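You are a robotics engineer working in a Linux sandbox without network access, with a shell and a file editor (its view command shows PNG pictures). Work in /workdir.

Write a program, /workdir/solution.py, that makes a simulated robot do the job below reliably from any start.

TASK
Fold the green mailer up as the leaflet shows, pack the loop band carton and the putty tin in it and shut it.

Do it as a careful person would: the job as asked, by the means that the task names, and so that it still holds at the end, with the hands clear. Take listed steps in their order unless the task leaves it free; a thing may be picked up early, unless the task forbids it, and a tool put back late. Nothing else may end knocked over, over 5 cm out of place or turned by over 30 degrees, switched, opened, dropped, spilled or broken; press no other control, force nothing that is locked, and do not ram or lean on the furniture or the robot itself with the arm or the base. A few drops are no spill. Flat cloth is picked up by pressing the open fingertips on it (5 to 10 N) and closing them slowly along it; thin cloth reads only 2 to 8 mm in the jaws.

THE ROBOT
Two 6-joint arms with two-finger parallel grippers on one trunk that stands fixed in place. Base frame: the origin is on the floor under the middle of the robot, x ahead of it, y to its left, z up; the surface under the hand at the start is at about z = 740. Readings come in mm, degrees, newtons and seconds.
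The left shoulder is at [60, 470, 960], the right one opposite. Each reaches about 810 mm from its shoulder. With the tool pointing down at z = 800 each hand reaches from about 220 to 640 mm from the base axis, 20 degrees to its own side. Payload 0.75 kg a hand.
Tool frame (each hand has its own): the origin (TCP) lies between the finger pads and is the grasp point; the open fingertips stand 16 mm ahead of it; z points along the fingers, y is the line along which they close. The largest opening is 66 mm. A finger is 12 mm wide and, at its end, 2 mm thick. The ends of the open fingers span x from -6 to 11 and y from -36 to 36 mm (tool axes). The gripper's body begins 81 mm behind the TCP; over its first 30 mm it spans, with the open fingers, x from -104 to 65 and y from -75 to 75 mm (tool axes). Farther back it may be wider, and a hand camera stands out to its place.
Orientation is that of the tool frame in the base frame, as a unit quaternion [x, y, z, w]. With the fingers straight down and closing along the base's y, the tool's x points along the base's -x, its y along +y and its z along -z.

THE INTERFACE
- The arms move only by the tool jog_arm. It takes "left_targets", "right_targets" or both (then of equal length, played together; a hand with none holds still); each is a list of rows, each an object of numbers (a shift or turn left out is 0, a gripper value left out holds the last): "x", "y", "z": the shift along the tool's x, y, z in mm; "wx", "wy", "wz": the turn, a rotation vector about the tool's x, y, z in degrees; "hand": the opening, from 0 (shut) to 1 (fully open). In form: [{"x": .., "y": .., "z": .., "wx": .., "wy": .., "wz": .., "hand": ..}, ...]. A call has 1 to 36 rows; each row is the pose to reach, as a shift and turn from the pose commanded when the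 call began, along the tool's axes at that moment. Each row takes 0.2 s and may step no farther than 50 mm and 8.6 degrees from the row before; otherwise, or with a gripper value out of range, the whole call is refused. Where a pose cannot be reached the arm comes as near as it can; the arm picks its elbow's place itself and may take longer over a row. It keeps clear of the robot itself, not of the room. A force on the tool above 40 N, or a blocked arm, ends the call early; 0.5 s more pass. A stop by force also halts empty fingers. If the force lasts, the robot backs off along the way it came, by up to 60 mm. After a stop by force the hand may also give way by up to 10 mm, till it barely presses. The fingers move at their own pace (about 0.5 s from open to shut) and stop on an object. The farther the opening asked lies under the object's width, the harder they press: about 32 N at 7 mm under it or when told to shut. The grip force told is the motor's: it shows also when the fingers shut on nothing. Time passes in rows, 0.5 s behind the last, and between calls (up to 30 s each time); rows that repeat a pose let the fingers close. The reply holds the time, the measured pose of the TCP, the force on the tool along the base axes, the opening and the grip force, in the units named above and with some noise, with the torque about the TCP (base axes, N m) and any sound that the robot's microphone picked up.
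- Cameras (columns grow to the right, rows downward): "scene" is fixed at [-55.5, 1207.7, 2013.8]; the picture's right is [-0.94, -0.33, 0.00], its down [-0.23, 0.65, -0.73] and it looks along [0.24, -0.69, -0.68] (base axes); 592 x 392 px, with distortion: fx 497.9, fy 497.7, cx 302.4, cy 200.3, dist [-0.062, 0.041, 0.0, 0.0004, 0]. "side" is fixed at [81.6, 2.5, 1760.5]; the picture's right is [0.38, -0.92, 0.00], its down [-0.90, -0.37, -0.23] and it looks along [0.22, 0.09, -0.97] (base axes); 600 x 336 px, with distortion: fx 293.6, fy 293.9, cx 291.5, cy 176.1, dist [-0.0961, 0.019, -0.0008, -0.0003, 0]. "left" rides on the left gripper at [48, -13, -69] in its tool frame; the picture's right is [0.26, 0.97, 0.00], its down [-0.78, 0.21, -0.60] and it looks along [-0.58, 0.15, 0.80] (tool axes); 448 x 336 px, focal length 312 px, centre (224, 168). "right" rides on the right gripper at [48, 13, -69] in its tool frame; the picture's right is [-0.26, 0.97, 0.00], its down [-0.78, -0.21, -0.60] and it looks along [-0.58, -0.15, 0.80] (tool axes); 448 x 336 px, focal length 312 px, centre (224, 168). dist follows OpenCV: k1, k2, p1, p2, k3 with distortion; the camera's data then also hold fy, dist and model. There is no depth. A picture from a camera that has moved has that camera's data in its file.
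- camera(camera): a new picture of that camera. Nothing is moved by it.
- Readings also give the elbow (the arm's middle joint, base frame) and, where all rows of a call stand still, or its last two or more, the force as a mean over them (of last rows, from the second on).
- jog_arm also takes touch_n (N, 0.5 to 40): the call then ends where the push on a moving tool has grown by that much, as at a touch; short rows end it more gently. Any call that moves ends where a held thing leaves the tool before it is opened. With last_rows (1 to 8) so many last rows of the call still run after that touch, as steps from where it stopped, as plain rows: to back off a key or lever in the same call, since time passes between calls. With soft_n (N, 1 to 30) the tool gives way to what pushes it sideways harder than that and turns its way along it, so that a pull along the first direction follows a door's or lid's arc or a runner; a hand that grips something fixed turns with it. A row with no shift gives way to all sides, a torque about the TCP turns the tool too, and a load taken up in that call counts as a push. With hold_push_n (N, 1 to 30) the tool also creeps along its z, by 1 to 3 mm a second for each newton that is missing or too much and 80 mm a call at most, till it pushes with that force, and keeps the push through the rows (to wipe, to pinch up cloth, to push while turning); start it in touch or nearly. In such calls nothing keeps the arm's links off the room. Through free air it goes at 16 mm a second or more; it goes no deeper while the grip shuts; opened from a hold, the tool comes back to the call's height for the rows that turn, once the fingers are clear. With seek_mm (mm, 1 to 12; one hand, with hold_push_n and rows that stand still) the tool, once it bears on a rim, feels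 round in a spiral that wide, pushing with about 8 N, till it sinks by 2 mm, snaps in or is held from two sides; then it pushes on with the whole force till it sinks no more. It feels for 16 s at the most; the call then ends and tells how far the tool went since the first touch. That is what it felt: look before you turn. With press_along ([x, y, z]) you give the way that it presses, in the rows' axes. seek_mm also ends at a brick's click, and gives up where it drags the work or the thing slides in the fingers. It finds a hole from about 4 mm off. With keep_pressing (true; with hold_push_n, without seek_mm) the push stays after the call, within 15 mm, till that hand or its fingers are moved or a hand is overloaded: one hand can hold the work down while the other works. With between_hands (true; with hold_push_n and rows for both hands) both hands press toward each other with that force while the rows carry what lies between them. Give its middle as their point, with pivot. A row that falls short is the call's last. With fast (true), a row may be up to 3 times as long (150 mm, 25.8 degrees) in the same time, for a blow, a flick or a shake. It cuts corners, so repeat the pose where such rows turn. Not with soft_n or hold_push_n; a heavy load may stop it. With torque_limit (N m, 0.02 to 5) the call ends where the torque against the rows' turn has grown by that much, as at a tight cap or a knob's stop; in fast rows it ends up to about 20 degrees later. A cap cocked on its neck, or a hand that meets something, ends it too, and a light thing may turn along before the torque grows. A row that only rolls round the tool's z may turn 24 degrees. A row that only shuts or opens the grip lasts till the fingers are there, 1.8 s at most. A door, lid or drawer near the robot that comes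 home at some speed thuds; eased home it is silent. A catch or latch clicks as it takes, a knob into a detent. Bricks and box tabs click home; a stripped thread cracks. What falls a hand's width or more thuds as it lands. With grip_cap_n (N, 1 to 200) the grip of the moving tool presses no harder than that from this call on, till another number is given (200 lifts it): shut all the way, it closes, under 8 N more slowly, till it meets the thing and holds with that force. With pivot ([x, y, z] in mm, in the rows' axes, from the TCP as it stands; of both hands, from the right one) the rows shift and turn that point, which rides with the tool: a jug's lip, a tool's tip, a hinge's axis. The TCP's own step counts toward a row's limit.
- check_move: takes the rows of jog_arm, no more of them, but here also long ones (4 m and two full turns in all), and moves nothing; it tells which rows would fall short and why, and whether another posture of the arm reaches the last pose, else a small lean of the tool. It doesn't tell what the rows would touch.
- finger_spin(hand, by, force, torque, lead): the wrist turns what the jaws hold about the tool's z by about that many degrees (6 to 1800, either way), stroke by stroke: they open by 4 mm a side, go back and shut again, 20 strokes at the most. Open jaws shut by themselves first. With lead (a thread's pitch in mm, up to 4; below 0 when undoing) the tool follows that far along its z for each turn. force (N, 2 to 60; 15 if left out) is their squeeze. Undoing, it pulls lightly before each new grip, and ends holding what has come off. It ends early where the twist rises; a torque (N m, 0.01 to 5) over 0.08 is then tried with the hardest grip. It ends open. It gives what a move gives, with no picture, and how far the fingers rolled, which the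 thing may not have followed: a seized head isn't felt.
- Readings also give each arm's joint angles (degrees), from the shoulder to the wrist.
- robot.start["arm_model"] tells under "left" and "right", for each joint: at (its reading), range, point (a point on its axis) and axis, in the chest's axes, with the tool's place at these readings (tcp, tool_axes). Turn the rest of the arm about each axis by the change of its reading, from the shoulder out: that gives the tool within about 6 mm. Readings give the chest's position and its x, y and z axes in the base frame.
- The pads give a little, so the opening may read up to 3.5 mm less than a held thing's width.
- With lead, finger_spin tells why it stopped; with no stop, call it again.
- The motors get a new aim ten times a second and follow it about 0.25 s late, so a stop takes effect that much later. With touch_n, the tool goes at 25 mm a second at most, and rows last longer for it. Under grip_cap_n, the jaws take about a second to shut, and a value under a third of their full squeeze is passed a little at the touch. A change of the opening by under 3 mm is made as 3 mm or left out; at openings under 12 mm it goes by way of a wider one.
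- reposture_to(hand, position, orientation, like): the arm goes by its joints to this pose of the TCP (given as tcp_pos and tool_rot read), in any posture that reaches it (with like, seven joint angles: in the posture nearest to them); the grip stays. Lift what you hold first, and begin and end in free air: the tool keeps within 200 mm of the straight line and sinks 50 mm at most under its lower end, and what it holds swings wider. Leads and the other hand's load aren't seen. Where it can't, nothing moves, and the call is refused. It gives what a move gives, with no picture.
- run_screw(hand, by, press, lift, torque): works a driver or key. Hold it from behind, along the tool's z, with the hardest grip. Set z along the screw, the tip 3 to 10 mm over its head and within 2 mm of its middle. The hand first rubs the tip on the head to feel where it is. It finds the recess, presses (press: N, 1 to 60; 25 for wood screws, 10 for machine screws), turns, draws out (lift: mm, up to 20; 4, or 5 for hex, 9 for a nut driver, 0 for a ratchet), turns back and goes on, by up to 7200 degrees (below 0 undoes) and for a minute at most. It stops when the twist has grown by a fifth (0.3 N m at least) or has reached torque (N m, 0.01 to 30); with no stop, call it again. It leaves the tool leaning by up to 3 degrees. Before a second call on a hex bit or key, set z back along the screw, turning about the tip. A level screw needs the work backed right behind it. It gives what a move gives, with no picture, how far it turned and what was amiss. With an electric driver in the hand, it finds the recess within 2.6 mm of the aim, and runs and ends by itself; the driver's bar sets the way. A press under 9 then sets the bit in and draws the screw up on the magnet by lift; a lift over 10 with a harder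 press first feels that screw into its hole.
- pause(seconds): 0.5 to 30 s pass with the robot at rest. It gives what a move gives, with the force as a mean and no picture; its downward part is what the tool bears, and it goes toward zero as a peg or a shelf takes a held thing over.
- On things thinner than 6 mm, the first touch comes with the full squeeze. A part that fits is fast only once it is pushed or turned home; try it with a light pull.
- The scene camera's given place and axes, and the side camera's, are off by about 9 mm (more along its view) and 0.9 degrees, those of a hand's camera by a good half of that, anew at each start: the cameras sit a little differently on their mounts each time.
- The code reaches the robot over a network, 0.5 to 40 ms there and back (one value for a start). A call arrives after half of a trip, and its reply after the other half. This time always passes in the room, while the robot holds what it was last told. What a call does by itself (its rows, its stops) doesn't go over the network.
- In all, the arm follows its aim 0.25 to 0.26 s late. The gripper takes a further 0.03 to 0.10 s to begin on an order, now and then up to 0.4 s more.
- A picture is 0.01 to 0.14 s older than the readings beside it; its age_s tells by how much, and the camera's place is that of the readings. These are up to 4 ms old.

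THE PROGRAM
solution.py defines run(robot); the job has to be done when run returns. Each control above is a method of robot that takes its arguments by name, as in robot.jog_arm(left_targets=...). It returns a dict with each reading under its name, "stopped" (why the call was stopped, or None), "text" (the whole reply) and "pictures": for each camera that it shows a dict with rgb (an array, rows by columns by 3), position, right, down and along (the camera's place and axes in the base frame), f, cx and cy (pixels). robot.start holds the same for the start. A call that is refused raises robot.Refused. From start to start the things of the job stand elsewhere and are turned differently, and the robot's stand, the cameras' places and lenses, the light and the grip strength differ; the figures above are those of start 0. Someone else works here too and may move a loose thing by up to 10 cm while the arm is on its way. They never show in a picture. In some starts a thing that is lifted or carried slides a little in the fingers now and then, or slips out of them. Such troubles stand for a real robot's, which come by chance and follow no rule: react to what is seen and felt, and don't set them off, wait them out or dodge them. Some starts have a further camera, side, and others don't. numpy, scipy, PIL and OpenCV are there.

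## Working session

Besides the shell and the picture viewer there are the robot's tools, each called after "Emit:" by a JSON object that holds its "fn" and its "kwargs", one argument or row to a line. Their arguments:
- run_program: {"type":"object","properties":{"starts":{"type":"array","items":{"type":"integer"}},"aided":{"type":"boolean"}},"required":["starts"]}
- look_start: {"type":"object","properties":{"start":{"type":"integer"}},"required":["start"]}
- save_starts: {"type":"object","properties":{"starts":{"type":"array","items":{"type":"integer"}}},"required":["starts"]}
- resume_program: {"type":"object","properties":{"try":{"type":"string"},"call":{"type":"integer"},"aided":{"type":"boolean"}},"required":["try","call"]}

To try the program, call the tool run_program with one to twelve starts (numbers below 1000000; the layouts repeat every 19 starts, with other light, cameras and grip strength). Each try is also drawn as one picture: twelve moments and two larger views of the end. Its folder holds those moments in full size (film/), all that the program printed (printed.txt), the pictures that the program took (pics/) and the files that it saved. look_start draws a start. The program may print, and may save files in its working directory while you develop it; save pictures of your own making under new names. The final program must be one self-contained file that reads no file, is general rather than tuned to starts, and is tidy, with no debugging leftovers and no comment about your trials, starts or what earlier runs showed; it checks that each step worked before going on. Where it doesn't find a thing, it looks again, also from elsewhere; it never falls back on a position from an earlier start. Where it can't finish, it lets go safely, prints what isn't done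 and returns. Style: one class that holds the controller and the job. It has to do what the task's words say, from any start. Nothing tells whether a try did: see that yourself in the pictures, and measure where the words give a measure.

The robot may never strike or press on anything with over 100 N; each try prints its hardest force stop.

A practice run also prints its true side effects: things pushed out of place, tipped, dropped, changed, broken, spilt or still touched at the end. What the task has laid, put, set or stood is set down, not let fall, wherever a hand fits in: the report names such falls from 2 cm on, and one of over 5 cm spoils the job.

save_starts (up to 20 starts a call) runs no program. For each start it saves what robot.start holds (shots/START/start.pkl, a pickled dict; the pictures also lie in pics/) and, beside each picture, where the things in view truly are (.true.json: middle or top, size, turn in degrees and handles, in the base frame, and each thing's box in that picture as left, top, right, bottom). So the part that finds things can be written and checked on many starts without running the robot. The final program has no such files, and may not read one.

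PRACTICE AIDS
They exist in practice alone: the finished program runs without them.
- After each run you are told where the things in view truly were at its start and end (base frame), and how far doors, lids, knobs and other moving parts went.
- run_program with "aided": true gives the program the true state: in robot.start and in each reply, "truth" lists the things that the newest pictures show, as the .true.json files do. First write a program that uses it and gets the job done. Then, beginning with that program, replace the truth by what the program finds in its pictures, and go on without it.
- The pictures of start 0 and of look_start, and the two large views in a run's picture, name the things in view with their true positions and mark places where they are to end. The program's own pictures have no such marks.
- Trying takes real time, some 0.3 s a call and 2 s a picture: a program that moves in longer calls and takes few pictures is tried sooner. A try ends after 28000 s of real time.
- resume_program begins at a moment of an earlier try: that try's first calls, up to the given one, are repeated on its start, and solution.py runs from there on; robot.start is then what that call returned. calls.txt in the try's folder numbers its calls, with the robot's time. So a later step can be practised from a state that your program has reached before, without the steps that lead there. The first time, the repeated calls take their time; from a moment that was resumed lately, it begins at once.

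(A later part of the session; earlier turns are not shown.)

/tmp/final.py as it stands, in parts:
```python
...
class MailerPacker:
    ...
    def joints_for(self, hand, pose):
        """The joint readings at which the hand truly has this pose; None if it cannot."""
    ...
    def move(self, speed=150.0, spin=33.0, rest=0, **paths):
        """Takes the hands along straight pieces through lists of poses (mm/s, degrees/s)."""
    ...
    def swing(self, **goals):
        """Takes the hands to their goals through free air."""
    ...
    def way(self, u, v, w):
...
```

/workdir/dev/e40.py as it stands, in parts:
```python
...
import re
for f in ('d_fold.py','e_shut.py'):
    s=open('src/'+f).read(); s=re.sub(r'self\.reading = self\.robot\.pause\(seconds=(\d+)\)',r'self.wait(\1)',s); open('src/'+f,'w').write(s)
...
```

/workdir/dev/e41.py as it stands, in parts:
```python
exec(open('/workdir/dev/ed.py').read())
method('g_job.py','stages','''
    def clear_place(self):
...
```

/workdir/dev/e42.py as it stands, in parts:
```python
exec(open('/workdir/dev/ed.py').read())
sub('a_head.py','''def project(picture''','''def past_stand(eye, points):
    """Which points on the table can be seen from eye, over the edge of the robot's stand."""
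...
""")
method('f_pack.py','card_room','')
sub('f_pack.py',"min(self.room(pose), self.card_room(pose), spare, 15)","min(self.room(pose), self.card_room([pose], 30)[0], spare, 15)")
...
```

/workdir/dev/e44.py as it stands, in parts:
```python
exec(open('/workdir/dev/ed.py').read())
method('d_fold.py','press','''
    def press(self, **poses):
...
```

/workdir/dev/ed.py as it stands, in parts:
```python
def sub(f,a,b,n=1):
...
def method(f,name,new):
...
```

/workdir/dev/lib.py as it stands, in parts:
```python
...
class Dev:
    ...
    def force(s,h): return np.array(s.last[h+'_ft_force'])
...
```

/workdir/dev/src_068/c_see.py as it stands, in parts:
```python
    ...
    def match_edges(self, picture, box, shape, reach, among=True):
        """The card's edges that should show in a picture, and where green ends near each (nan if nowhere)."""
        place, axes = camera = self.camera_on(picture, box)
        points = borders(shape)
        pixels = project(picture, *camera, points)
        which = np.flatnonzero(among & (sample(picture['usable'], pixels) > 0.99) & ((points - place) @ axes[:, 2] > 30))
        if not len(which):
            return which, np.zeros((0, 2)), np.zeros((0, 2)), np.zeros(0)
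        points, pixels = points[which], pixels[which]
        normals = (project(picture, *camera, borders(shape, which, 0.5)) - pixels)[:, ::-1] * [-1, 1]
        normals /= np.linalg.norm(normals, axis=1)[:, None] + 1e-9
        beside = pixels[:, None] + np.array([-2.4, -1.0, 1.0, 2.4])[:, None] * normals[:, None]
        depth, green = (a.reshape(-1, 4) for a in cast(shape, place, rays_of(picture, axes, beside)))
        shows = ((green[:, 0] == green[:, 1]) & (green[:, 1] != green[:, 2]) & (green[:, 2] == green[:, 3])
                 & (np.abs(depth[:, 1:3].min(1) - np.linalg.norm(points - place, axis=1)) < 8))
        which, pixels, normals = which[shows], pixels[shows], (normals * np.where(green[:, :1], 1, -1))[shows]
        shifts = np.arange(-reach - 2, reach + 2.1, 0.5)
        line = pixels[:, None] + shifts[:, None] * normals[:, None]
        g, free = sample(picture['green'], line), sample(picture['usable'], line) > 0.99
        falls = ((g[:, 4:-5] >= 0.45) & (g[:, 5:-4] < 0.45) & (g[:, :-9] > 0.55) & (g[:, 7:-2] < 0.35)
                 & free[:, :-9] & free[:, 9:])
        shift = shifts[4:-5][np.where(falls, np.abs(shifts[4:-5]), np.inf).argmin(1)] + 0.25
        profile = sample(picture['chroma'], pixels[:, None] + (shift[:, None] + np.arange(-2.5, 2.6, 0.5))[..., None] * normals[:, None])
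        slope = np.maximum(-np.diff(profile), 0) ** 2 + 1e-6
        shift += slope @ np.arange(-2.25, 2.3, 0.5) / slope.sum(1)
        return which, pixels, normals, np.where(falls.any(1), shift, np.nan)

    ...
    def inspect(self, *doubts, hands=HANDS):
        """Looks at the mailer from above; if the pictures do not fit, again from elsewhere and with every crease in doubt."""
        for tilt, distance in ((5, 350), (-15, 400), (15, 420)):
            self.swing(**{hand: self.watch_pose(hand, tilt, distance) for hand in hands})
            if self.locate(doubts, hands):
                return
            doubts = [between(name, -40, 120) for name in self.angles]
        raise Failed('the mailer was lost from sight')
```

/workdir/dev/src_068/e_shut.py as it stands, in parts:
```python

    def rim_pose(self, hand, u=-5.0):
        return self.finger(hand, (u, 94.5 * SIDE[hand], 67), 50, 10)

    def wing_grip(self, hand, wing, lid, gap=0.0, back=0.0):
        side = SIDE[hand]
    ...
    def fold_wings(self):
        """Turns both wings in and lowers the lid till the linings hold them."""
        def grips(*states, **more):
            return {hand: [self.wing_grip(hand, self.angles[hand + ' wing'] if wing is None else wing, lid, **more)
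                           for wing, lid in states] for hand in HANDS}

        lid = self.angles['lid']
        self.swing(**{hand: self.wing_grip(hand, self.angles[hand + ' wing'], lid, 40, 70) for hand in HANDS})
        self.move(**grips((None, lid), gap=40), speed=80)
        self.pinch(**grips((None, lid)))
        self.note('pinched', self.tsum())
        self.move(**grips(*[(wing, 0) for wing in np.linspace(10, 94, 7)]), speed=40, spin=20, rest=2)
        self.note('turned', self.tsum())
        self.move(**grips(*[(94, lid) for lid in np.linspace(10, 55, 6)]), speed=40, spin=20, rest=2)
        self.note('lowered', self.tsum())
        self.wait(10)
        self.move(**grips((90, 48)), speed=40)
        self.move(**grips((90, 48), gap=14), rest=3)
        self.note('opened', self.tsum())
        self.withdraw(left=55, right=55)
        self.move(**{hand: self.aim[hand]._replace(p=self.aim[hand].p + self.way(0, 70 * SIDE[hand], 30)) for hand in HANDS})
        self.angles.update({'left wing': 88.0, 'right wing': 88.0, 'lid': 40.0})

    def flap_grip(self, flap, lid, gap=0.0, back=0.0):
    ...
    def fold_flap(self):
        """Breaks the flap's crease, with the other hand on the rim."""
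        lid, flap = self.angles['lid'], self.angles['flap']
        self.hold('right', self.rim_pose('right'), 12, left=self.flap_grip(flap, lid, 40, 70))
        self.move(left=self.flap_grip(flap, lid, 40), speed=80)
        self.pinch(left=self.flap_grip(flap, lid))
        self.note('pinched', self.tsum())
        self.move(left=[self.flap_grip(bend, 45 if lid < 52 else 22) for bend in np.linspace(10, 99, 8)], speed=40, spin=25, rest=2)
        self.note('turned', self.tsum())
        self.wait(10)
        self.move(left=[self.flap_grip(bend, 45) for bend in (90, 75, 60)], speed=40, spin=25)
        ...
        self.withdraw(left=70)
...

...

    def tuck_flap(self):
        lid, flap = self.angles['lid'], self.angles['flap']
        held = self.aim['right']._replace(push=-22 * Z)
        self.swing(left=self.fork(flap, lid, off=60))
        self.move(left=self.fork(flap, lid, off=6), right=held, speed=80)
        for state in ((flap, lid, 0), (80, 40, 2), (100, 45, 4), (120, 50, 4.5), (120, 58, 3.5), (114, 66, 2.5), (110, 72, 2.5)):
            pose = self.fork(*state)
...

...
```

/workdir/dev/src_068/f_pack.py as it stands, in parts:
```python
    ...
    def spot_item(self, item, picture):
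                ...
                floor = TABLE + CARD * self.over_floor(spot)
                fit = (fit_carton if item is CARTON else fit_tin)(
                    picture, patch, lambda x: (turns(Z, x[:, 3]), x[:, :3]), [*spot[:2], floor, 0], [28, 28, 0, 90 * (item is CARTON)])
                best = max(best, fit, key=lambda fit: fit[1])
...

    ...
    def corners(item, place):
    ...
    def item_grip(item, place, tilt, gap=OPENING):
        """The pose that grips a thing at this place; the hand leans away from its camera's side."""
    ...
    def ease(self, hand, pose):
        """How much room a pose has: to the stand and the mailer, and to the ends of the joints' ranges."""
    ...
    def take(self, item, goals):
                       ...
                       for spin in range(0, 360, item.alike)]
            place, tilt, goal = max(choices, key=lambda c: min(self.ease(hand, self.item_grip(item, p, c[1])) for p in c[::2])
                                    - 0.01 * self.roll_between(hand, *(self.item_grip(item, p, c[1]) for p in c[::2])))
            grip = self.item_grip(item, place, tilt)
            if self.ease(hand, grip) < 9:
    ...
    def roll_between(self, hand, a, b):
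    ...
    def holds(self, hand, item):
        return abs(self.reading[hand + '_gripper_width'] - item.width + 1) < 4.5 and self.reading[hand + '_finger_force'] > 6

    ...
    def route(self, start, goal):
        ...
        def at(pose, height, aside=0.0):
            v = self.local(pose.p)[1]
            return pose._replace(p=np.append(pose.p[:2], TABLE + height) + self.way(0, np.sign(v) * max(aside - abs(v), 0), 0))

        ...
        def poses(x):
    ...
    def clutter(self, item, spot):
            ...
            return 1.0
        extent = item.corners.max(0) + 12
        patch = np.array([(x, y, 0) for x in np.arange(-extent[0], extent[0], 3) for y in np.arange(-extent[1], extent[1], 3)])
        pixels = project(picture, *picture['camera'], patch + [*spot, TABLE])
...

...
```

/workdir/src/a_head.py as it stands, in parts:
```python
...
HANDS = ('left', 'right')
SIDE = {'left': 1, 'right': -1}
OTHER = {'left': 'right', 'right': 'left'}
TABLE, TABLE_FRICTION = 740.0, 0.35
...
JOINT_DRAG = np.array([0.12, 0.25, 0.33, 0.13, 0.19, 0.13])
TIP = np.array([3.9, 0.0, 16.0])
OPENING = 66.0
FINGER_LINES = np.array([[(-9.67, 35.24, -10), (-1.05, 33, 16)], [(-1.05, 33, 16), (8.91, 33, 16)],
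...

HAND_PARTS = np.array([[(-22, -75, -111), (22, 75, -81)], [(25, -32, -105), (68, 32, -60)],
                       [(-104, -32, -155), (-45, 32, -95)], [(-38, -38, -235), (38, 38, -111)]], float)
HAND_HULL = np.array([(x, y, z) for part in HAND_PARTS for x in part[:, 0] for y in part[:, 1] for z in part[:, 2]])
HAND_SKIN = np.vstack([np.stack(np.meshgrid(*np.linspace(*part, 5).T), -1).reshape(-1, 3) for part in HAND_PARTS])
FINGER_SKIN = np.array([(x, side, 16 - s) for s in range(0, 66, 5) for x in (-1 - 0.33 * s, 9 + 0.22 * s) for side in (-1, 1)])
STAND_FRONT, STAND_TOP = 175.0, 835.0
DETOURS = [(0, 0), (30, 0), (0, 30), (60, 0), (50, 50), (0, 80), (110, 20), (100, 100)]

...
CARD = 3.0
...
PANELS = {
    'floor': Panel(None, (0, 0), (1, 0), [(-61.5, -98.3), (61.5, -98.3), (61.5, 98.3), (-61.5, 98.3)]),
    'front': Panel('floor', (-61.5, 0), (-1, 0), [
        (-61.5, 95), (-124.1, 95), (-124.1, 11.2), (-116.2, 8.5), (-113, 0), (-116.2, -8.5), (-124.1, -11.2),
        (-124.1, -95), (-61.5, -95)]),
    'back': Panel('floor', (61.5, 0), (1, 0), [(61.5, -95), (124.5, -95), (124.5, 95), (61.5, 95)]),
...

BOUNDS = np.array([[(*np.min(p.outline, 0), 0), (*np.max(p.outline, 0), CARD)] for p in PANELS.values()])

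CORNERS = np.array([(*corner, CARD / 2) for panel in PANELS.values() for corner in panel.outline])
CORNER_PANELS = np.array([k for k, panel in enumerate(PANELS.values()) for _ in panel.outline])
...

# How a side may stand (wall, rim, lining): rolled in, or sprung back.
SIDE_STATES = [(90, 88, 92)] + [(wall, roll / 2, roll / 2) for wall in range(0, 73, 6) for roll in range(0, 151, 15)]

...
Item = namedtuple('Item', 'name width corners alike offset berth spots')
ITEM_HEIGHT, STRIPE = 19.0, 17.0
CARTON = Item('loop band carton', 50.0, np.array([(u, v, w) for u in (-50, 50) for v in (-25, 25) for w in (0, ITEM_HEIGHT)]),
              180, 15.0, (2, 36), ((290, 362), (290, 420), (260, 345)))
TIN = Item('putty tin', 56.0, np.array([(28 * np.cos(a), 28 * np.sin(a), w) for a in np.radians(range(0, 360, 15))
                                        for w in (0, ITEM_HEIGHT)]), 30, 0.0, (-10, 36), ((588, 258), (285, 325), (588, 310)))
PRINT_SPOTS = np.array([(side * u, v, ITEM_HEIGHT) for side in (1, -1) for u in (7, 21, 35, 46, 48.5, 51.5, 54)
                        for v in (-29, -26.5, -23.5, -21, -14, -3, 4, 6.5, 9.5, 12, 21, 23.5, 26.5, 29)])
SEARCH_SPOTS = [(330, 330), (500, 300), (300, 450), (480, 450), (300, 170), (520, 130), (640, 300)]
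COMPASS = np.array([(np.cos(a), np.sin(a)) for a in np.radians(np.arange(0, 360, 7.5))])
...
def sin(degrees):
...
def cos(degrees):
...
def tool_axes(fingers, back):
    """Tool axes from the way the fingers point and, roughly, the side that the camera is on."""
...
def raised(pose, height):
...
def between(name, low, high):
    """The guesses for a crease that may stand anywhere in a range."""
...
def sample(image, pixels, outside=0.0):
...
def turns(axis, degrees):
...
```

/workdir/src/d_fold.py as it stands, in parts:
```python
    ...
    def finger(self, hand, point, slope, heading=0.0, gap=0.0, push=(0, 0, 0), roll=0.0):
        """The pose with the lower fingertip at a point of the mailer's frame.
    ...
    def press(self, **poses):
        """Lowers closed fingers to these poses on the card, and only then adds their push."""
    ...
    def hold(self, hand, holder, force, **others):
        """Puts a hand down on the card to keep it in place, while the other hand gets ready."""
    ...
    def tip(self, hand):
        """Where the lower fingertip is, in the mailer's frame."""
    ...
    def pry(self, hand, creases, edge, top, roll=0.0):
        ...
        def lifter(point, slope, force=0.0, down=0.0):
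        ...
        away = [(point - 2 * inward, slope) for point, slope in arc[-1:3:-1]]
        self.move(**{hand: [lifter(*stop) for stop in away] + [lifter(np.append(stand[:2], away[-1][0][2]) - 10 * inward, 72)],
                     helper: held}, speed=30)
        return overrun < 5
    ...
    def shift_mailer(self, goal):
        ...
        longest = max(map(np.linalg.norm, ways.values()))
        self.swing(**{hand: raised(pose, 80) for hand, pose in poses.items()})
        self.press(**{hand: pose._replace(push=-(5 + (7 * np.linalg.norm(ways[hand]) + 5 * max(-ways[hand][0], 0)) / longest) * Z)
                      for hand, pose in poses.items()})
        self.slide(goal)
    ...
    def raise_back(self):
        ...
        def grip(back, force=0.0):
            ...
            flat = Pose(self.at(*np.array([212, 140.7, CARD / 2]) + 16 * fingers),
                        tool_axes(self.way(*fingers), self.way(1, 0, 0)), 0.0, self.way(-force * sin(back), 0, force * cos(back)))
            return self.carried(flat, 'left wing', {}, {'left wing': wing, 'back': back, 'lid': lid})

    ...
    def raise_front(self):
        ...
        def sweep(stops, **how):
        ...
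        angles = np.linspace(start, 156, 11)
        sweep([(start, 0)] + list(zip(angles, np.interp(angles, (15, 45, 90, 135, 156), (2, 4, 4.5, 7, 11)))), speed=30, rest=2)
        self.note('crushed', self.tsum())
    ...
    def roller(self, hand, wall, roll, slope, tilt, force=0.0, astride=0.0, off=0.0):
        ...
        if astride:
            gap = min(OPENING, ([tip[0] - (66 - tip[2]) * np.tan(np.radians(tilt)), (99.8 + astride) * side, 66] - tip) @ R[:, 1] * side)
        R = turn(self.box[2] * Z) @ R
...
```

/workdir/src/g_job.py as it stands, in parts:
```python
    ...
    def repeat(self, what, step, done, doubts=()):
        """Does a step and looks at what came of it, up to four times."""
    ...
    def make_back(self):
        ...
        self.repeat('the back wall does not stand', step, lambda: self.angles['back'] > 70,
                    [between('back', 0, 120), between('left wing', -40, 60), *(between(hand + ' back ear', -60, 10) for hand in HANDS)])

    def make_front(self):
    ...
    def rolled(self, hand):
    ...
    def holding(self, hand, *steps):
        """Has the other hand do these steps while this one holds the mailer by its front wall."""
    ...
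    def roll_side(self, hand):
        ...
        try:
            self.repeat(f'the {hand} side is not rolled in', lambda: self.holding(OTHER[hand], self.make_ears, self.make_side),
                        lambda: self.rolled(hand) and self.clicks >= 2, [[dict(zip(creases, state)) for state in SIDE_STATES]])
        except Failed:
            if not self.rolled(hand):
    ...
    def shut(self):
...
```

```bash
cd /workdir; cat > /tmp/ed2.py <<'E'
exec(open('/workdir/dev/ed.py').read())
sub('a_head.py',"""for s in range(0, 66, 5) for x in (-1 - 0.33 * s, 9 + 0.22 * s) for side in (-1, 1)])""",
"""for s in range(0, 66, 5) for x in (-1 - 0.33 * s, 9 + 0.22 * s)
                        for side in (-1, 1)])""")
sub('a_head.py',"""CARTON = Item('loop band carton', 50.0, np.array([(u, v, w) for u in (-50, 50) for v in (-25, 25) for w in (0, ITEM_HEIGHT)]),
              180, 15.0, (2, 36), ((290, 362), (290, 420), (260, 345)))
TIN = Item('putty tin', 56.0, np.array([(28 * np.cos(a), 28 * np.sin(a), w) for a in np.radians(range(0, 360, 15))
                                        for w in (0, ITEM_HEIGHT)]), 30, 0.0, (-10, 36), ((588, 258), (285, 325), (588, 310)))
""","""CARTON = Item('loop band carton', 50.0,
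              np.array([(u, v, w) for u in (-50, 50) for v in (-25, 25) for w in (0, ITEM_HEIGHT)]),
              180, 15.0, (2, 36), ((290, 362), (290, 420), (260, 345)))
TIN = Item('putty tin', 56.0,
           np.array([(28 * np.cos(a), 28 * np.sin(a), w) for a in np.radians(range(0, 360, 15)) for w in (0, ITEM_HEIGHT)]),
           30, 0.0, (-10, 36), ((588, 258), (285, 325), (588, 310)))
""")
sub('a_head.py',"""
HAND_PARTS = np""","""
# The hand as blocks in its tool frame (rail, camera, motor, wrist), and points all over it.
HAND_PARTS = np""")
sub('a_head.py',"""TIP = np.array([3.9, 0.0, 16.0])
""","""
# The fingers in the tool frame: the point between their tips, and the outline of one that is open.
TIP = np.array([3.9, 0.0, 16.0])
""")
sub('a_head.py',"""STAND_FRONT, STAND_TOP = 175.0, 835.0
DETOURS""","""
# The edge of the stand that the arms are on, and how far outward and upward a free path may bulge.
STAND_FRONT, STAND_TOP = 175.0, 835.0
DETOURS""")
sub('a_head.py',"""BOUNDS = np.array([[(*np.min(p.outline, 0), 0), (*np.max(p.outline, 0), CARD)] for p in PANELS.values()])

""","""BOUNDS = np.array([[(*np.min(p.outline, 0), 0), (*np.max(p.outline, 0), CARD)] for p in PANELS.values()])
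""")
sub('c_see.py',"""        profile = sample(picture['chroma'], pixels[:, None] + (shift[:, None] + np.arange(-2.5, 2.6, 0.5))[..., None] * normals[:, None])
""","""        across = shift[:, None] + np.arange(-2.5, 2.6, 0.5)
        profile = sample(picture['chroma'], pixels[:, None] + across[..., None] * normals[:, None])
""")
sub('c_see.py','"""Looks at the mailer from above; if the pictures do not fit, again from elsewhere and with every crease in doubt."""',
'"""Looks at the mailer from above; if that does not fit, again from elsewhere, with every crease in doubt."""')
sub('d_fold.py',"""        self.move(**{hand: [lifter(*stop) for stop in away] + [lifter(np.append(stand[:2], away[-1][0][2]) - 10 * inward, 72)],
                     helper: held}, speed=30)""","""        away.append((np.append(stand[:2], away[-1][0][2]) - 10 * inward, 72))
        self.move(**{hand: [lifter(*stop) for stop in away], helper: held}, speed=30)""")
sub('d_fold.py',"""        self.swing(**{hand: raised(pose, 80) for hand, pose in poses.items()})
        self.press(**{hand: pose._replace(push=-(5 + (7 * np.linalg.norm(ways[hand]) + 5 * max(-ways[hand][0], 0)) / longest) * Z)
                      for hand, pose in poses.items()})""","""        forces = {hand: 5 + (7 * np.linalg.norm(way) + 5 * max(-way[0], 0)) / longest for hand, way in ways.items()}
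        self.swing(**{hand: raised(pose, 80) for hand, pose in poses.items()})
        self.press(**{hand: pose._replace(push=-forces[hand] * Z) for hand, pose in poses.items()})""")
sub('d_fold.py',"""                        tool_axes(self.way(*fingers), self.way(1, 0, 0)), 0.0, self.way(-force * sin(back), 0, force * cos(back)))""",
"""                        tool_axes(self.way(*fingers), self.way(1, 0, 0)), 0.0,
                        self.way(-force * sin(back), 0, force * cos(back)))""")
sub('d_fold.py',"""        sweep([(start, 0)] + list(zip(angles, np.interp(angles, (15, 45, 90, 135, 156), (2, 4, 4.5, 7, 11)))), speed=30, rest=2)""",
"""        forces = np.interp(angles, (15, 45, 90, 135, 156), (2, 4, 4.5, 7, 11))
        sweep([(start, 0), *zip(angles, forces)], speed=30, rest=2)""")
sub('d_fold.py',"""            gap = min(OPENING, ([tip[0] - (66 - tip[2]) * np.tan(np.radians(tilt)), (99.8 + astride) * side, 66] - tip) @ R[:, 1] * side)""",
"""            outside = np.array([tip[0] - (66 - tip[2]) * np.tan(np.radians(tilt)), (99.8 + astride) * side, 66])
            gap = min(OPENING, (outside - tip) @ R[:, 1] * side)""")
sub('e_shut.py',"""        self.move(**{hand: self.aim[hand]._replace(p=self.aim[hand].p + self.way(0, 70 * SIDE[hand], 30)) for hand in HANDS})""",
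"""        self.move(**{hand: pose._replace(p=pose.p + self.way(0, 70 * SIDE[hand], 30)) for hand, pose in self.aim.items()})""")
sub('e_shut.py',"""        self.move(left=[self.flap_grip(bend, 45 if lid < 52 else 22) for bend in np.linspace(10, 99, 8)], speed=40, spin=25, rest=2)""",
"""        self.move(left=[self.flap_grip(bend, 45 if lid < 52 else 22) for bend in np.linspace(10, 99, 8)],
                  speed=40, spin=25, rest=2)""")
sub('e_shut.py',"""    def tuck_flap(self):
""",'''    def tuck_flap(self):
        """Leads the flap down behind the front wall and presses the lid shut."""
''')
sub('e_shut.py',"for state in ((flap, lid, 0), (80, 40, 2), (100, 45, 4), (120, 50, 4.5), (120, 58, 3.5), (114, 66, 2.5), (110, 72, 2.5)):",
"for state in [(flap, lid, 0)] + SHUT_PATH:")
sub('a_head.py',"""
# How a side may stand""","""
# Tucking the flap in: angle of the flap and of the lid, force.
SHUT_PATH = [(80, 40, 2), (100, 45, 4), (120, 50, 4.5), (120, 58, 3.5), (114, 66, 2.5), (110, 72, 2.5)]

# How a side may stand""")
sub('f_pack.py',"""                fit = (fit_carton if item is CARTON else fit_tin)(
                    picture, patch, lambda x: (turns(Z, x[:, 3]), x[:, :3]), [*spot[:2], floor, 0], [28, 28, 0, 90 * (item is CARTON)])""",
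"""                fitter, spin = (fit_carton, 90) if item is CARTON else (fit_tin, 0)
                fit = fitter(picture, patch, lambda x: (turns(Z, x[:, 3]), x[:, :3]), [*spot[:2], floor, 0], [28, 28, 0, spin])""")
sub('f_pack.py',"""            place, tilt, goal = max(choices, key=lambda c: min(self.ease(hand, self.item_grip(item, p, c[1])) for p in c[::2])
                                    - 0.01 * self.roll_between(hand, *(self.item_grip(item, p, c[1]) for p in c[::2])))
""","""            place, tilt, goal = max(choices, key=lambda choice: self.merit(hand, item, *choice))
""")
method('f_pack.py','roll_between','''
    def merit(self, hand, item, place, tilt, goal):
        """How good a grip is: with room at both ends of the way, and with little rolling of the wrist between them."""
        grips = [self.item_grip(item, end, tilt) for end in (place, goal)]
        first, last = (self.joints_for(hand, grip) for grip in grips)
        if first is None or last is None:
            return -np.inf
        return min(self.ease(hand, grip) for grip in grips) - 0.01 * np.degrees(abs(first[5] - last[5]))
''')
sub('f_pack.py',"""        return abs(self.reading[hand + '_gripper_width'] - item.width + 1) < 4.5 and self.reading[hand + '_finger_force'] > 6""",
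"""        width, force = self.reading[hand + '_gripper_width'], self.reading[hand + '_finger_force']
        return abs(width - item.width + 1) < 4.5 and force > 6""")
sub('f_pack.py',"""            return pose._replace(p=np.append(pose.p[:2], TABLE + height) + self.way(0, np.sign(v) * max(aside - abs(v), 0), 0))""",
"""            outward = self.way(0, np.sign(v) * max(aside - abs(v), 0), 0)
            return pose._replace(p=np.append(pose.p[:2], TABLE + height) + outward)""")
sub('f_pack.py',"""        extent = item.corners.max(0) + 12
        patch = np.array([(x, y, 0) for x in np.arange(-extent[0], extent[0], 3) for y in np.arange(-extent[1], extent[1], 3)])""",
"""        length, width, _ = item.corners.max(0) + 12
        patch = np.array([(x, y, 0) for x in np.arange(-length, length, 3) for y in np.arange(-width, width, 3)])""")
sub('g_job.py',"""                    [between('back', 0, 120), between('left wing', -40, 60), *(between(hand + ' back ear', -60, 10) for hand in HANDS)])""",
"""                    [between('back', 0, 120), between('left wing', -40, 60),
                     *(between(hand + ' back ear', -60, 10) for hand in HANDS)])""")
sub('g_job.py',"""        try:
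            self.repeat(f'the {hand} side is not rolled in', lambda: self.holding(OTHER[hand], self.make_ears, self.make_side),
                        lambda: self.rolled(hand) and self.clicks >= 2, [[dict(zip(creases, state)) for state in SIDE_STATES]])""",
"""        guesses = [dict(zip(creases, state)) for state in SIDE_STATES]
        try:
            self.repeat(f'the {hand} side is not rolled in',
                        lambda: self.holding(OTHER[hand], self.make_ears, self.make_side),
                        lambda: self.rolled(hand) and self.clicks >= 2, [guesses])""")
sub('e_shut.py',"""
    def rim_pose(self, hand, u=-5.0):
        return self.finger(hand, (u, 94.5 * SIDE[hand], 67), 50, 10)
""","""
    # ---------------------------------------------------------------- shutting
""")
sub('e_shut.py',"self.hold('right', self.rim_pose('right'), 12, left=self.flap_grip(flap, lid, 40, 70))","self.hold('right', self.finger('right', (-5, -94.5, 67), 50, 10), 12, left=self.flap_grip(flap, lid, 40, 70))")
E
grep -n "rim_pose" src/*.py dev/job.py dev/h.py; python3 /tmp/ed2.py; grep -n "HAND_PARTS" -B1 -A2 src/a_head.py | head -20; grep -n "housing\|'rail'\|'motor'" dev/*.py | head -5
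```

```text
src/e_shut.py:2:    def rim_pose(self, hand, u=-5.0):
src/e_shut.py:41:        self.hold('right', self.rim_pose('right'), 12, left=self.flap_grip(flap, lid, 40, 70))
36-# The hand as blocks in its tool frame (rail, camera, motor, wrist), and points all over it.
37:HAND_PARTS = np.array([[(-22, -75, -111), (22, 75, -81)], [(25, -32, -105), (68, 32, -60)],
38-                       [(-104, -32, -155), (-45, 32, -95)], [(-38, -38, -235), (38, 38, -111)]], float)
39:HAND_HULL = np.array([(x, y, z) for part in HAND_PARTS for x in part[:, 0] for y in part[:, 1] for z in part[:, 2]])
40:HAND_SKIN = np.vstack([np.stack(np.meshgrid(*np.linspace(*part, 5).T), -1).reshape(-1, 3) for part in HAND_PARTS])
41-FINGER_SKIN = np.array([(x, side, 16 - s) for s in range(0, 66, 5) for x in (-1 - 0.33 * s, 9 + 0.22 * s)
42-                        for side in (-1, 1)])
dev/clash.py:4:_PARTS=[(n,_grid(*p)) for n,p in zip(('rail','cam','housing','motor'),HAND_PARTS)]
```

```bash
cd /workdir; sed -i 's/(rail, camera, motor, wrist)/(rail, camera, housing, motor)/' src/a_head.py; sh dev/go.sh; python3 dev/fake.py 7 3; python3 dev/final.py; cp solution.py /tmp/final.py; python3 /tmp/unused.py; rm -rf dev/src_070; cp -r src dev/src_070; cp solution.py dev/final_070.py
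```

```text
calls 354 pics 66 sim s 745 cpu 53
354 SNAP end


1804 lines; longest 127
unused fn run
unused fn __init__
[]
```

Emit:
{"fn": "run_program", "kwargs": {
  "starts": [114,115,116,117,118,119,120,121,122,123,124,125]
}}

```text
start 114: the program ran to its end; ended at 821 s after 375 calls; force stops 0; side effects: none; picture: runs/070_start114/film.png
truly, at the start (base frame, mm): green mailer middle [348.0, 68.0, 741.0], turned -107.0 degrees; loop band carton middle [416.0, 370.0, 749.0], turned 153.0 degrees; green mailer inside top [352.0, 67.0, 743.0], turned -107.0 degrees; putty tin middle [296.0, -256.0, 749.0], turned 154.0 degrees; thumb nut middle [450.0, 475.0, 747.0], turned -180.0 degrees; green mailer left inner wall middle [406.0, 259.0, 741.0], turned to 0.0 degrees (shut 90.0, open 0.0); thumb nut middle [510.0, 475.0, 747.0], turned -180.0 degrees; green mailer left wall top middle [396.0, 226.0, 741.0], turned to 0.0 degrees (shut 90.0, open 0.0); thumb nut middle [450.0, 535.0, 747.0], turned -180.0 degrees; thumb nut middle [510.0, 535.0, 747.0], turned -180.0 degrees; green mailer left outer wall middle [386.0, 193.0, 741.0], turned to 0.0 degrees (shut 90.0, open 0.0); green mailer left back ear middle [471.0, 159.0, 741.0], turned to 0.0 degrees (shut 90.0, open 0.0); green mailer right outer wall middle [311.0, -56.0, 741.0], turned to 0.0 degrees (shut 90.0, open 0.0); green mailer right wall top middle [301.0, -90.0, 741.0], turned to 0.0 degrees (shut 90.0, open 0.0); green mailer left front ear middle [296.0, 212.0, 741.0], turned to -0.0 degrees (shut 90.0, open 0.0); green mailer right front ear middle [225.0, -23.0, 741.0], turned to -0.0 degrees (shut 90.0, open 0.0)
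truly, at the end (base frame, mm): green mailer middle [407.0, -4.0, 741.0], turned -92.0 degrees; loop band carton middle [409.0, 32.0, 752.0], turned -1.0 degrees; green mailer inside top [411.0, -4.0, 743.0], turned -92.0 degrees; putty tin middle [397.0, -39.0, 752.0], turned 152.0 degrees; thumb nut middle [450.0, 475.0, 747.0], turned -180.0 degrees; thumb nut middle [450.0, 535.0, 747.0], turned -180.0 degrees; thumb nut middle [510.0, 475.0, 747.0], turned -180.0 degrees; thumb nut middle [510.0, 535.0, 747.0], turned -180.0 degrees; cover rail middle [480.0, 604.0, 744.0], turned 0.0 degrees; green mailer right wall top middle [404.0, -99.0, 805.0], turned to 89.9 degrees (shut 90.0, open 0.0); green mailer left wall top middle [410.0, 91.0, 805.0], turned to 90.2 degrees (shut 90.0, open 0.0); green mailer right outer wall middle [404.0, -102.0, 773.0], turned to 89.6 degrees (shut 90.0, open 0.0); green mailer right front ear middle [369.0, -98.0, 772.0], turned to 89.5 degrees (shut 90.0, open 0.0); green mailer left front ear middle [376.0, 92.0, 772.0], turned to 89.5 degrees (shut 90.0, open 0.0); green mailer right inner wall middle [404.0, -95.0, 774.0], turned to 89.4 degrees (shut 90.0, open 0.0); green mailer right lid wing middle [405.0, -91.0, 779.0], turned to 89.0 degrees (shut 90.0, open 0.0)
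truly, parts that move: green mailer left inner wall turns from 90 (shut) to 0 (open) degrees: 0 at the start, 0 to 110.8 on the way, 89.2 at the end; green mailer left wall top turns from 90 (shut) to 0 (open) degrees: 0 at the start, 0 to 98.5 on the way, 90.2 at the end; green mailer left outer wall turns from 90 (shut) to 0 (open) degrees: 0 at the start, -0.1 to 90.4 on the way, 89.6 at the end; green mailer left back ear turns from 90 (shut) to 0 (open) degrees: 0 at the start, -61.8 to 143.2 on the way, 89.6 at the end; green mailer right outer wall turns from 90 (shut) to 0 (open) degrees: 0 at the start, -0.1 to 90.4 on the way, 89.6 at the end; green mailer right wall top turns from 90 (shut) to 0 (open) degrees: 0 at the start, 0 to 98.3 on the way, 89.9 at the end; green mailer left front ear turns from 90 (shut) to 0 (open) degrees: -0 at the start, -70 to 141.9 on the way, 89.5 at the end; green mailer right front ear turns from 90 (shut) to 0 (open) degrees: -0 at the start, -70 to 140.1 on the way, 89.5 at the end
The mailer is folded, packed and shut.

start 115: the program ran to its end; ended at 773 s after 343 calls; force stops 0; side effects: none; picture: runs/070_start115/film.png
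truly, at the start (base frame, mm): green mailer middle [303.0, 65.0, 741.0], turned -102.0 degrees; loop band carton middle [302.0, 439.0, 749.0], turned 100.0 degrees; green mailer inside top [307.0, 64.0, 743.0], turned -102.0 degrees; putty tin middle [421.0, -266.0, 749.0], turned 132.0 degrees; green mailer right outer wall middle [277.0, -63.0, 741.0], turned to 0.0 degrees (shut 90.0, open 0.0); green mailer right wall top middle [270.0, -97.0, 741.0], turned to 0.0 degrees (shut 90.0, open 0.0); green mailer right inner wall middle [263.0, -130.0, 741.0], turned to 0.0 degrees (shut 90.0, open 0.0); green mailer right back ear middle [368.0, -74.0, 741.0], turned to 0.0 degrees (shut 90.0, open 0.0); green mailer right front ear middle [188.0, -37.0, 741.0], turned to -0.0 degrees (shut 90.0, open 0.0); thumb nut middle [400.0, 425.0, 747.0], turned -180.0 degrees; thumb nut middle [460.0, 425.0, 747.0], turned -180.0 degrees; green mailer back wall middle [394.0, 46.0, 741.0], turned to -0.0 degrees (shut 90.0, open 0.0); thumb nut middle [400.0, 485.0, 747.0], turned -180.0 degrees; green mailer left inner wall middle [344.0, 260.0, 741.0], turned to 0.0 degrees (shut 90.0, open 0.0); green mailer front wall middle [212.0, 84.0, 741.0], turned to 0.0 degrees (shut 90.0, open 0.0); thumb nut middle [460.0, 485.0, 747.0], turned -180.0 degrees
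truly, at the end (base frame, mm): green mailer middle [403.0, -6.0, 741.0], turned -90.0 degrees; loop band carton middle [406.0, 30.0, 752.0], turned 0.0 degrees; green mailer inside top [407.0, -6.0, 743.0], turned -90.0 degrees; putty tin middle [394.0, -43.0, 752.0], turned 162.0 degrees; thumb nut middle [400.0, 425.0, 747.0], turned -180.0 degrees; thumb nut middle [400.0, 485.0, 747.0], turned -180.0 degrees; thumb nut middle [460.0, 425.0, 747.0], turned -180.0 degrees; thumb nut middle [460.0, 485.0, 747.0], turned -180.0 degrees; cover rail middle [430.0, 554.0, 744.0], turned 0.0 degrees; cover rail middle [430.0, 610.0, 744.0], turned 0.0 degrees; green mailer right wall top middle [404.0, -102.0, 805.0], turned to 89.2 degrees (shut 90.0, open 0.0); green mailer left wall top middle [402.0, 89.0, 805.0], turned to 88.9 degrees (shut 90.0, open 0.0); green mailer right front ear middle [370.0, -102.0, 772.0], turned to 89.5 degrees (shut 90.0, open 0.0); green mailer right outer wall middle [404.0, -105.0, 773.0], turned to 89.6 degrees (shut 90.0, open 0.0); green mailer right inner wall middle [404.0, -98.0, 774.0], turned to 90.3 degrees (shut 90.0, open 0.0); green mailer right lid wing middle [404.0, -94.0, 779.0], turned to 88.9 degrees (shut 90.0, open 0.0)
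truly, parts that move: green mailer right outer wall turns from 90 (shut) to 0 (open) degrees: 0 at the start, 0 to 90.4 on the way, 89.6 at the end; green mailer right wall top turns from 90 (shut) to 0 (open) degrees: 0 at the start, 0 to 98.1 on the way, 89.2 at the end; green mailer right inner wall turns from 90 (shut) to 0 (open) degrees: 0 at the start, 0 to 110.5 on the way, 90.3 at the end; green mailer right back ear turns from 90 (shut) to 0 (open) degrees: 0 at the start, -61.2 to 149 on the way, 89.6 at the end; green mailer right front ear turns from 90 (shut) to 0 (open) degrees: -0 at the start, -65.1 to 140.6 on the way, 89.5 at the end; green mailer back wall turns from 90 (shut) to 0 (open) degrees: -0 at the start, -0 to 156.9 on the way, 91.2 at the end; green mailer left inner wall turns from 90 (shut) to 0 (open) degrees: 0 at the start, 0 to 110.9 on the way, 90.4 at the end; green mailer front wall turns from 90 (shut) to 0 (open) degrees: 0 at the start, 0 to 156.9 on the way, 89.2 at the end
The mailer is folded, packed and shut.

start 116: the program ran to its end; ended at 865 s after 400 calls; force stops 0; side effects: none; picture: runs/070_start116/film.png
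truly, at the start (base frame, mm): green mailer middle [350.0, 25.0, 741.0], turned -124.0 degrees; loop band carton middle [395.0, 333.0, 749.0], turned 117.0 degrees; green mailer inside top [353.0, 22.0, 743.0], turned -124.0 degrees; putty tin middle [337.0, -236.0, 749.0], turned -42.0 degrees; green mailer right back ear middle [357.0, -128.0, 741.0], turned to 0.0 degrees (shut 90.0, open 0.0); green mailer right outer wall middle [277.0, -83.0, 741.0], turned to 0.0 degrees (shut 90.0, open 0.0); green mailer right wall top middle [257.0, -112.0, 741.0], turned to 0.0 degrees (shut 90.0, open 0.0); green mailer back wall middle [427.0, -28.0, 741.0], turned to -0.0 degrees (shut 90.0, open 0.0); green mailer right inner wall middle [238.0, -140.0, 741.0], turned to 0.0 degrees (shut 90.0, open 0.0); green mailer right lid wing middle [441.0, -171.0, 741.0], turned to 0.0 degrees (shut 90.0, open 0.0); green mailer right front ear middle [205.0, -25.0, 741.0], turned to -0.0 degrees (shut 90.0, open 0.0); green mailer left front ear middle [343.0, 177.0, 741.0], turned to -0.0 degrees (shut 90.0, open 0.0); green mailer lid middle [503.0, -79.0, 741.0], turned to -0.0 degrees (shut 90.0, open 0.0); green mailer front wall middle [273.0, 77.0, 741.0], turned to 0.0 degrees (shut 90.0, open 0.0); green mailer left outer wall middle [423.0, 132.0, 741.0], turned to 0.0 degrees (shut 90.0, open 0.0); green mailer left wall top middle [443.0, 161.0, 741.0], turned to 0.0 degrees (shut 90.0, open 0.0)
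truly, at the end (base frame, mm): green mailer middle [401.0, -6.0, 741.0], turned -89.0 degrees; loop band carton middle [404.0, 30.0, 752.0], turned 1.0 degrees; green mailer inside top [405.0, -6.0, 743.0], turned -89.0 degrees; putty tin middle [395.0, -41.0, 752.0], turned -44.0 degrees; thumb nut middle [450.0, 425.0, 747.0], turned 180.0 degrees; thumb nut middle [450.0, 485.0, 747.0], turned 180.0 degrees; thumb nut middle [510.0, 425.0, 747.0], turned 180.0 degrees; thumb nut middle [510.0, 485.0, 747.0], turned 180.0 degrees; cover rail middle [480.0, 554.0, 744.0], turned 0.0 degrees; cover rail middle [480.0, 610.0, 744.0], turned 0.0 degrees; green mailer right wall top middle [403.0, -101.0, 804.0], turned to 92.5 degrees (shut 90.0, open 0.0); green mailer left wall top middle [399.0, 89.0, 805.0], turned to 89.5 degrees (shut 90.0, open 0.0); green mailer right front ear middle [369.0, -102.0, 772.0], turned to 89.5 degrees (shut 90.0, open 0.0); green mailer right outer wall middle [404.0, -105.0, 773.0], turned to 89.6 degrees (shut 90.0, open 0.0); green mailer right inner wall middle [403.0, -98.0, 773.0], turned to 87.9 degrees (shut 90.0, open 0.0); green mailer right lid wing middle [404.0, -94.0, 779.0], turned to 87.9 degrees (shut 90.0, open 0.0)
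truly, parts that move: green mailer right back ear turns from 90 (shut) to 0 (open) degrees: 0 at the start, -54.7 to 147.7 on the way, 89.6 at the end; green mailer right outer wall turns from 90 (shut) to 0 (open) degrees: 0 at the start, -0.1 to 90.4 on the way, 89.6 at the end; green mailer right wall top turns from 90 (shut) to 0 (open) degrees: 0 at the start, -0.2 to 98 on the way, 92.5 at the end; green mailer back wall turns from 90 (shut) to 0 (open) degrees: -0 at the start, -0 to 155 on the way, 91 at the end; green mailer right inner wall turns from 90 (shut) to 0 (open) degrees: 0 at the start, -0.1 to 110.7 on the way, 87.9 at the end; green mailer right lid wing turns from 90 (shut) to 0 (open) degrees: 0 at the start, 0 to 94.6 on the way, 87.9 at the end; green mailer right front ear turns from 90 (shut) to 0 (open) degrees: -0 at the start, -60.3 to 139.8 on the way, 89.5 at the end; green mailer left front ear turns from 90 (shut) to 0 (open) degrees: -0 at the start, -60.3 to 142.4 on the way, 89.5 at the end
The mailer is folded, packed and shut.

start 117: the program ran to its end; ended at 854 s after 383 calls; force stops 0; side effects: none; picture: runs/070_start117/film.png
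truly, at the start (base frame, mm): green mailer middle [319.0, 31.0, 741.0], turned -70.0 degrees; loop band carton middle [475.0, 318.0, 749.0], turned -75.0 degrees; green mailer inside top [323.0, 32.0, 743.0], turned -70.0 degrees; putty tin middle [238.0, -265.0, 749.0], turned -142.0 degrees; green mailer left back ear middle [363.0, 177.0, 741.0], turned to 0.0 degrees (shut 90.0, open 0.0); green mailer left lid wing middle [455.0, 198.0, 741.0], turned to 0.0 degrees (shut 90.0, open 0.0); green mailer back wall middle [406.0, 63.0, 741.0], turned to -0.0 degrees (shut 90.0, open 0.0); green mailer left outer wall middle [274.0, 153.0, 741.0], turned to 0.0 degrees (shut 90.0, open 0.0); green mailer left wall top middle [262.0, 186.0, 741.0], turned to 0.0 degrees (shut 90.0, open 0.0); green mailer lid middle [492.0, 94.0, 741.0], turned to -0.0 degrees (shut 90.0, open 0.0); green mailer left inner wall middle [251.0, 218.0, 741.0], turned to 0.0 degrees (shut 90.0, open 0.0); green mailer right outer wall middle [363.0, -91.0, 741.0], turned to 0.0 degrees (shut 90.0, open 0.0); green mailer right wall top middle [375.0, -124.0, 741.0], turned to 0.0 degrees (shut 90.0, open 0.0); green mailer right front ear middle [274.0, -115.0, 741.0], turned to -0.0 degrees (shut 90.0, open 0.0); green mailer tuck flap middle [575.0, 124.0, 741.0], turned to -0.0 degrees (shut 90.0, open 0.0); green mailer left front ear middle [191.0, 115.0, 741.0], turned to -0.0 degrees (shut 90.0, open 0.0)
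truly, at the end (base frame, mm): green mailer middle [398.0, -5.0, 741.0], turned -91.0 degrees; loop band carton middle [405.0, 33.0, 752.0], turned 179.0 degrees; green mailer inside top [402.0, -5.0, 743.0], turned -91.0 degrees; putty tin middle [389.0, -40.0, 752.0], turned 127.0 degrees; thumb nut middle [400.0, 475.0, 747.0], turned 180.0 degrees; thumb nut middle [460.0, 475.0, 747.0], turned 180.0 degrees; thumb nut middle [400.0, 535.0, 747.0], turned 180.0 degrees; thumb nut middle [460.0, 535.0, 747.0], turned 180.0 degrees; cover rail middle [430.0, 604.0, 744.0], turned 0.0 degrees; green mailer right wall top middle [396.0, -100.0, 804.0], turned to 90.9 degrees (shut 90.0, open 0.0); green mailer left wall top middle [401.0, 90.0, 805.0], turned to 90.0 degrees (shut 90.0, open 0.0); cover rail middle [430.0, 660.0, 744.0], turned 0.0 degrees; green mailer right outer wall middle [396.0, -104.0, 773.0], turned to 89.6 degrees (shut 90.0, open 0.0); green mailer right front ear middle [362.0, -100.0, 772.0], turned to 89.5 degrees (shut 90.0, open 0.0); green mailer left front ear middle [366.0, 91.0, 772.0], turned to 89.5 degrees (shut 90.0, open 0.0); green mailer left outer wall middle [401.0, 93.0, 773.0], turned to 89.6 degrees (shut 90.0, open 0.0)
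truly, parts that move: green mailer left back ear turns from 90 (shut) to 0 (open) degrees: 0 at the start, -59.7 to 140.1 on the way, 89.6 at the end; green mailer left lid wing turns from 90 (shut) to 0 (open) degrees: 0 at the start, -28.5 to 94 on the way, 89 at the end; green mailer back wall turns from 90 (shut) to 0 (open) degrees: -0 at the start, -0 to 156.5 on the way, 90.8 at the end; green mailer left outer wall turns from 90 (shut) to 0 (open) degrees: 0 at the start, -0.1 to 90.4 on the way, 89.6 at the end; green mailer left wall top turns from 90 (shut) to 0 (open) degrees: 0 at the start, -0.1 to 96.8 on the way, 90 at the end; green mailer lid turns from 90 (shut) to 0 (open) degrees: -0 at the start, -1.1 to 91.4 on the way, 91.4 at the end; green mailer left inner wall turns from 90 (shut) to 0 (open) degrees: 0 at the start, -0.1 to 110.1 on the way, 89.3 at the end; green mailer right outer wall turns from 90 (shut) to 0 (open) degrees: 0 at the start, 0 to 90.4 on the way, 89.6 at the end
The mailer is folded, packed and shut.

start 118: the program ran to its end; ended at 789 s after 351 calls; force stops 0; side effects: none; picture: runs/070_start118/film.png
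truly, at the start (base frame, mm): green mailer middle [273.0, 41.0, 741.0], turned -88.0 degrees; loop band carton middle [268.0, 416.0, 749.0], turned 51.0 degrees; green mailer inside top [277.0, 41.0, 743.0], turned -88.0 degrees; putty tin middle [453.0, -277.0, 749.0], turned -178.0 degrees; green mailer right back ear middle [369.0, -78.0, 741.0], turned to 0.0 degrees (shut 90.0, open 0.0); green mailer right outer wall middle [278.0, -89.0, 741.0], turned to 0.0 degrees (shut 90.0, open 0.0); green mailer back wall middle [366.0, 44.0, 741.0], turned to -0.0 degrees (shut 90.0, open 0.0); green mailer right wall top middle [279.0, -124.0, 741.0], turned to 0.0 degrees (shut 90.0, open 0.0); green mailer right lid wing middle [462.0, -63.0, 741.0], turned to 0.0 degrees (shut 90.0, open 0.0); green mailer right inner wall middle [280.0, -158.0, 741.0], turned to 0.0 degrees (shut 90.0, open 0.0); green mailer lid middle [457.0, 48.0, 741.0], turned to -0.0 degrees (shut 90.0, open 0.0); green mailer right front ear middle [186.0, -85.0, 741.0], turned to -0.0 degrees (shut 90.0, open 0.0); green mailer left outer wall middle [268.0, 171.0, 741.0], turned to 0.0 degrees (shut 90.0, open 0.0); green mailer left back ear middle [360.0, 166.0, 741.0], turned to 0.0 degrees (shut 90.0, open 0.0); green mailer front wall middle [180.0, 37.0, 741.0], turned to 0.0 degrees (shut 90.0, open 0.0); green mailer left wall top middle [267.0, 206.0, 741.0], turned to 0.0 degrees (shut 90.0, open 0.0)
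truly, at the end (base frame, mm): green mailer middle [408.0, -8.0, 741.0], turned -92.0 degrees; loop band carton middle [417.0, 30.0, 752.0], turned -179.0 degrees; green mailer inside top [412.0, -8.0, 743.0], turned -92.0 degrees; putty tin middle [398.0, -43.0, 752.0], turned -150.0 degrees; thumb nut middle [400.0, 475.0, 747.0], turned 180.0 degrees; thumb nut middle [460.0, 475.0, 747.0], turned 180.0 degrees; thumb nut middle [400.0, 535.0, 747.0], turned 180.0 degrees; thumb nut middle [460.0, 535.0, 747.0], turned 180.0 degrees; cover rail middle [430.0, 604.0, 744.0], turned 0.0 degrees; green mailer right wall top middle [406.0, -103.0, 805.0], turned to 90.3 degrees (shut 90.0, open 0.0); green mailer left wall top middle [411.0, 87.0, 805.0], turned to 89.9 degrees (shut 90.0, open 0.0); cover rail middle [430.0, 660.0, 744.0], turned 0.0 degrees; green mailer right front ear middle [371.0, -102.0, 772.0], turned to 89.5 degrees (shut 90.0, open 0.0); green mailer right outer wall middle [406.0, -106.0, 773.0], turned to 89.6 degrees (shut 90.0, open 0.0); green mailer right inner wall middle [406.0, -99.0, 773.0], turned to 89.2 degrees (shut 90.0, open 0.0); green mailer right lid wing middle [406.0, -95.0, 779.0], turned to 88.9 degrees (shut 90.0, open 0.0)
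truly, parts that move: green mailer right back ear turns from 90 (shut) to 0 (open) degrees: 0 at the start, -62 to 149.1 on the way, 89.6 at the end; green mailer right outer wall turns from 90 (shut) to 0 (open) degrees: 0 at the start, -0.1 to 90.4 on the way, 89.6 at the end; green mailer back wall turns from 90 (shut) to 0 (open) degrees: -0 at the start, -0 to 157.2 on the way, 91.2 at the end; green mailer right wall top turns from 90 (shut) to 0 (open) degrees: 0 at the start, -0.1 to 96.5 on the way, 90.3 at the end; green mailer right lid wing turns from 90 (shut) to 0 (open) degrees: 0 at the start, 0 to 93.9 on the way, 88.9 at the end; green mailer right inner wall turns from 90 (shut) to 0 (open) degrees: 0 at the start, 0 to 111.4 on the way, 89.2 at the end; green mailer lid turns from 90 (shut) to 0 (open) degrees: -0 at the start, -2.4 to 91 on the way, 91 at the end; green mailer right front ear turns from 90 (shut) to 0 (open) degrees: -0 at the start, -65.6 to 139.8 on the way, 89.5 at the end
The mailer is folded, packed and shut.

start 119: the program ran to its end; ended at 814 s after 372 calls; force stops 0; side effects: none; picture: runs/070_start119/film.png
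truly, at the start (base frame, mm): green mailer middle [325.0, 42.0, 741.0], turned -124.0 degrees; loop band carton middle [378.0, 310.0, 749.0], turned 173.0 degrees; green mailer inside top [328.0, 40.0, 743.0], turned -124.0 degrees; putty tin middle [369.0, -231.0, 749.0], turned 46.0 degrees; green mailer left outer wall middle [396.0, 150.0, 741.0], turned to 0.0 degrees (shut 90.0, open 0.0); green mailer left wall top middle [416.0, 179.0, 741.0], turned to 0.0 degrees (shut 90.0, open 0.0); green mailer left inner wall middle [435.0, 208.0, 741.0], turned to 0.0 degrees (shut 90.0, open 0.0); green mailer left front ear middle [316.0, 194.0, 741.0], turned to -0.0 degrees (shut 90.0, open 0.0); green mailer right back ear middle [333.0, -111.0, 741.0], turned to 0.0 degrees (shut 90.0, open 0.0); green mailer left back ear middle [469.0, 93.0, 741.0], turned to 0.0 degrees (shut 90.0, open 0.0); green mailer right lid wing middle [418.0, -153.0, 741.0], turned to 0.0 degrees (shut 90.0, open 0.0); green mailer right outer wall middle [253.0, -67.0, 741.0], turned to 0.0 degrees (shut 90.0, open 0.0); green mailer right wall top middle [233.0, -96.0, 741.0], turned to 0.0 degrees (shut 90.0, open 0.0); green mailer front wall middle [247.0, 93.0, 741.0], turned to 0.0 degrees (shut 90.0, open 0.0); green mailer back wall middle [402.0, -10.0, 741.0], turned to -0.0 degrees (shut 90.0, open 0.0); green mailer right inner wall middle [214.0, -124.0, 741.0], turned to 0.0 degrees (shut 90.0, open 0.0)
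truly, at the end (base frame, mm): green mailer middle [409.0, -8.0, 741.0], turned -89.0 degrees; loop band carton middle [410.0, 28.0, 752.0], turned 0.0 degrees; green mailer inside top [413.0, -8.0, 743.0], turned -89.0 degrees; putty tin middle [398.0, -45.0, 752.0], turned 17.0 degrees; cover rail middle [480.0, 604.0, 744.0], turned 0.0 degrees; green mailer right wall top middle [409.0, -103.0, 805.0], turned to 89.6 degrees (shut 90.0, open 0.0); green mailer right front ear middle [375.0, -104.0, 772.0], turned to 89.5 degrees (shut 90.0, open 0.0); green mailer right outer wall middle [409.0, -107.0, 773.0], turned to 89.6 degrees (shut 90.0, open 0.0); green mailer left wall top middle [408.0, 87.0, 805.0], turned to 88.7 degrees (shut 90.0, open 0.0); green mailer right inner wall middle [409.0, -100.0, 774.0], turned to 89.8 degrees (shut 90.0, open 0.0); green mailer right lid wing middle [410.0, -96.0, 779.0], turned to 88.9 degrees (shut 90.0, open 0.0); green mailer right back ear middle [443.0, -103.0, 771.0], turned to 89.6 degrees (shut 90.0, open 0.0); cover rail middle [480.0, 660.0, 744.0], turned 0.0 degrees; green mailer left front ear middle [373.0, 87.0, 772.0], turned to 89.5 degrees (shut 90.0, open 0.0); green mailer left outer wall middle [408.0, 90.0, 773.0], turned to 89.6 degrees (shut 90.0, open 0.0); green mailer left inner wall middle [408.0, 83.0, 774.0], turned to 90.7 degrees (shut 90.0, open 0.0)
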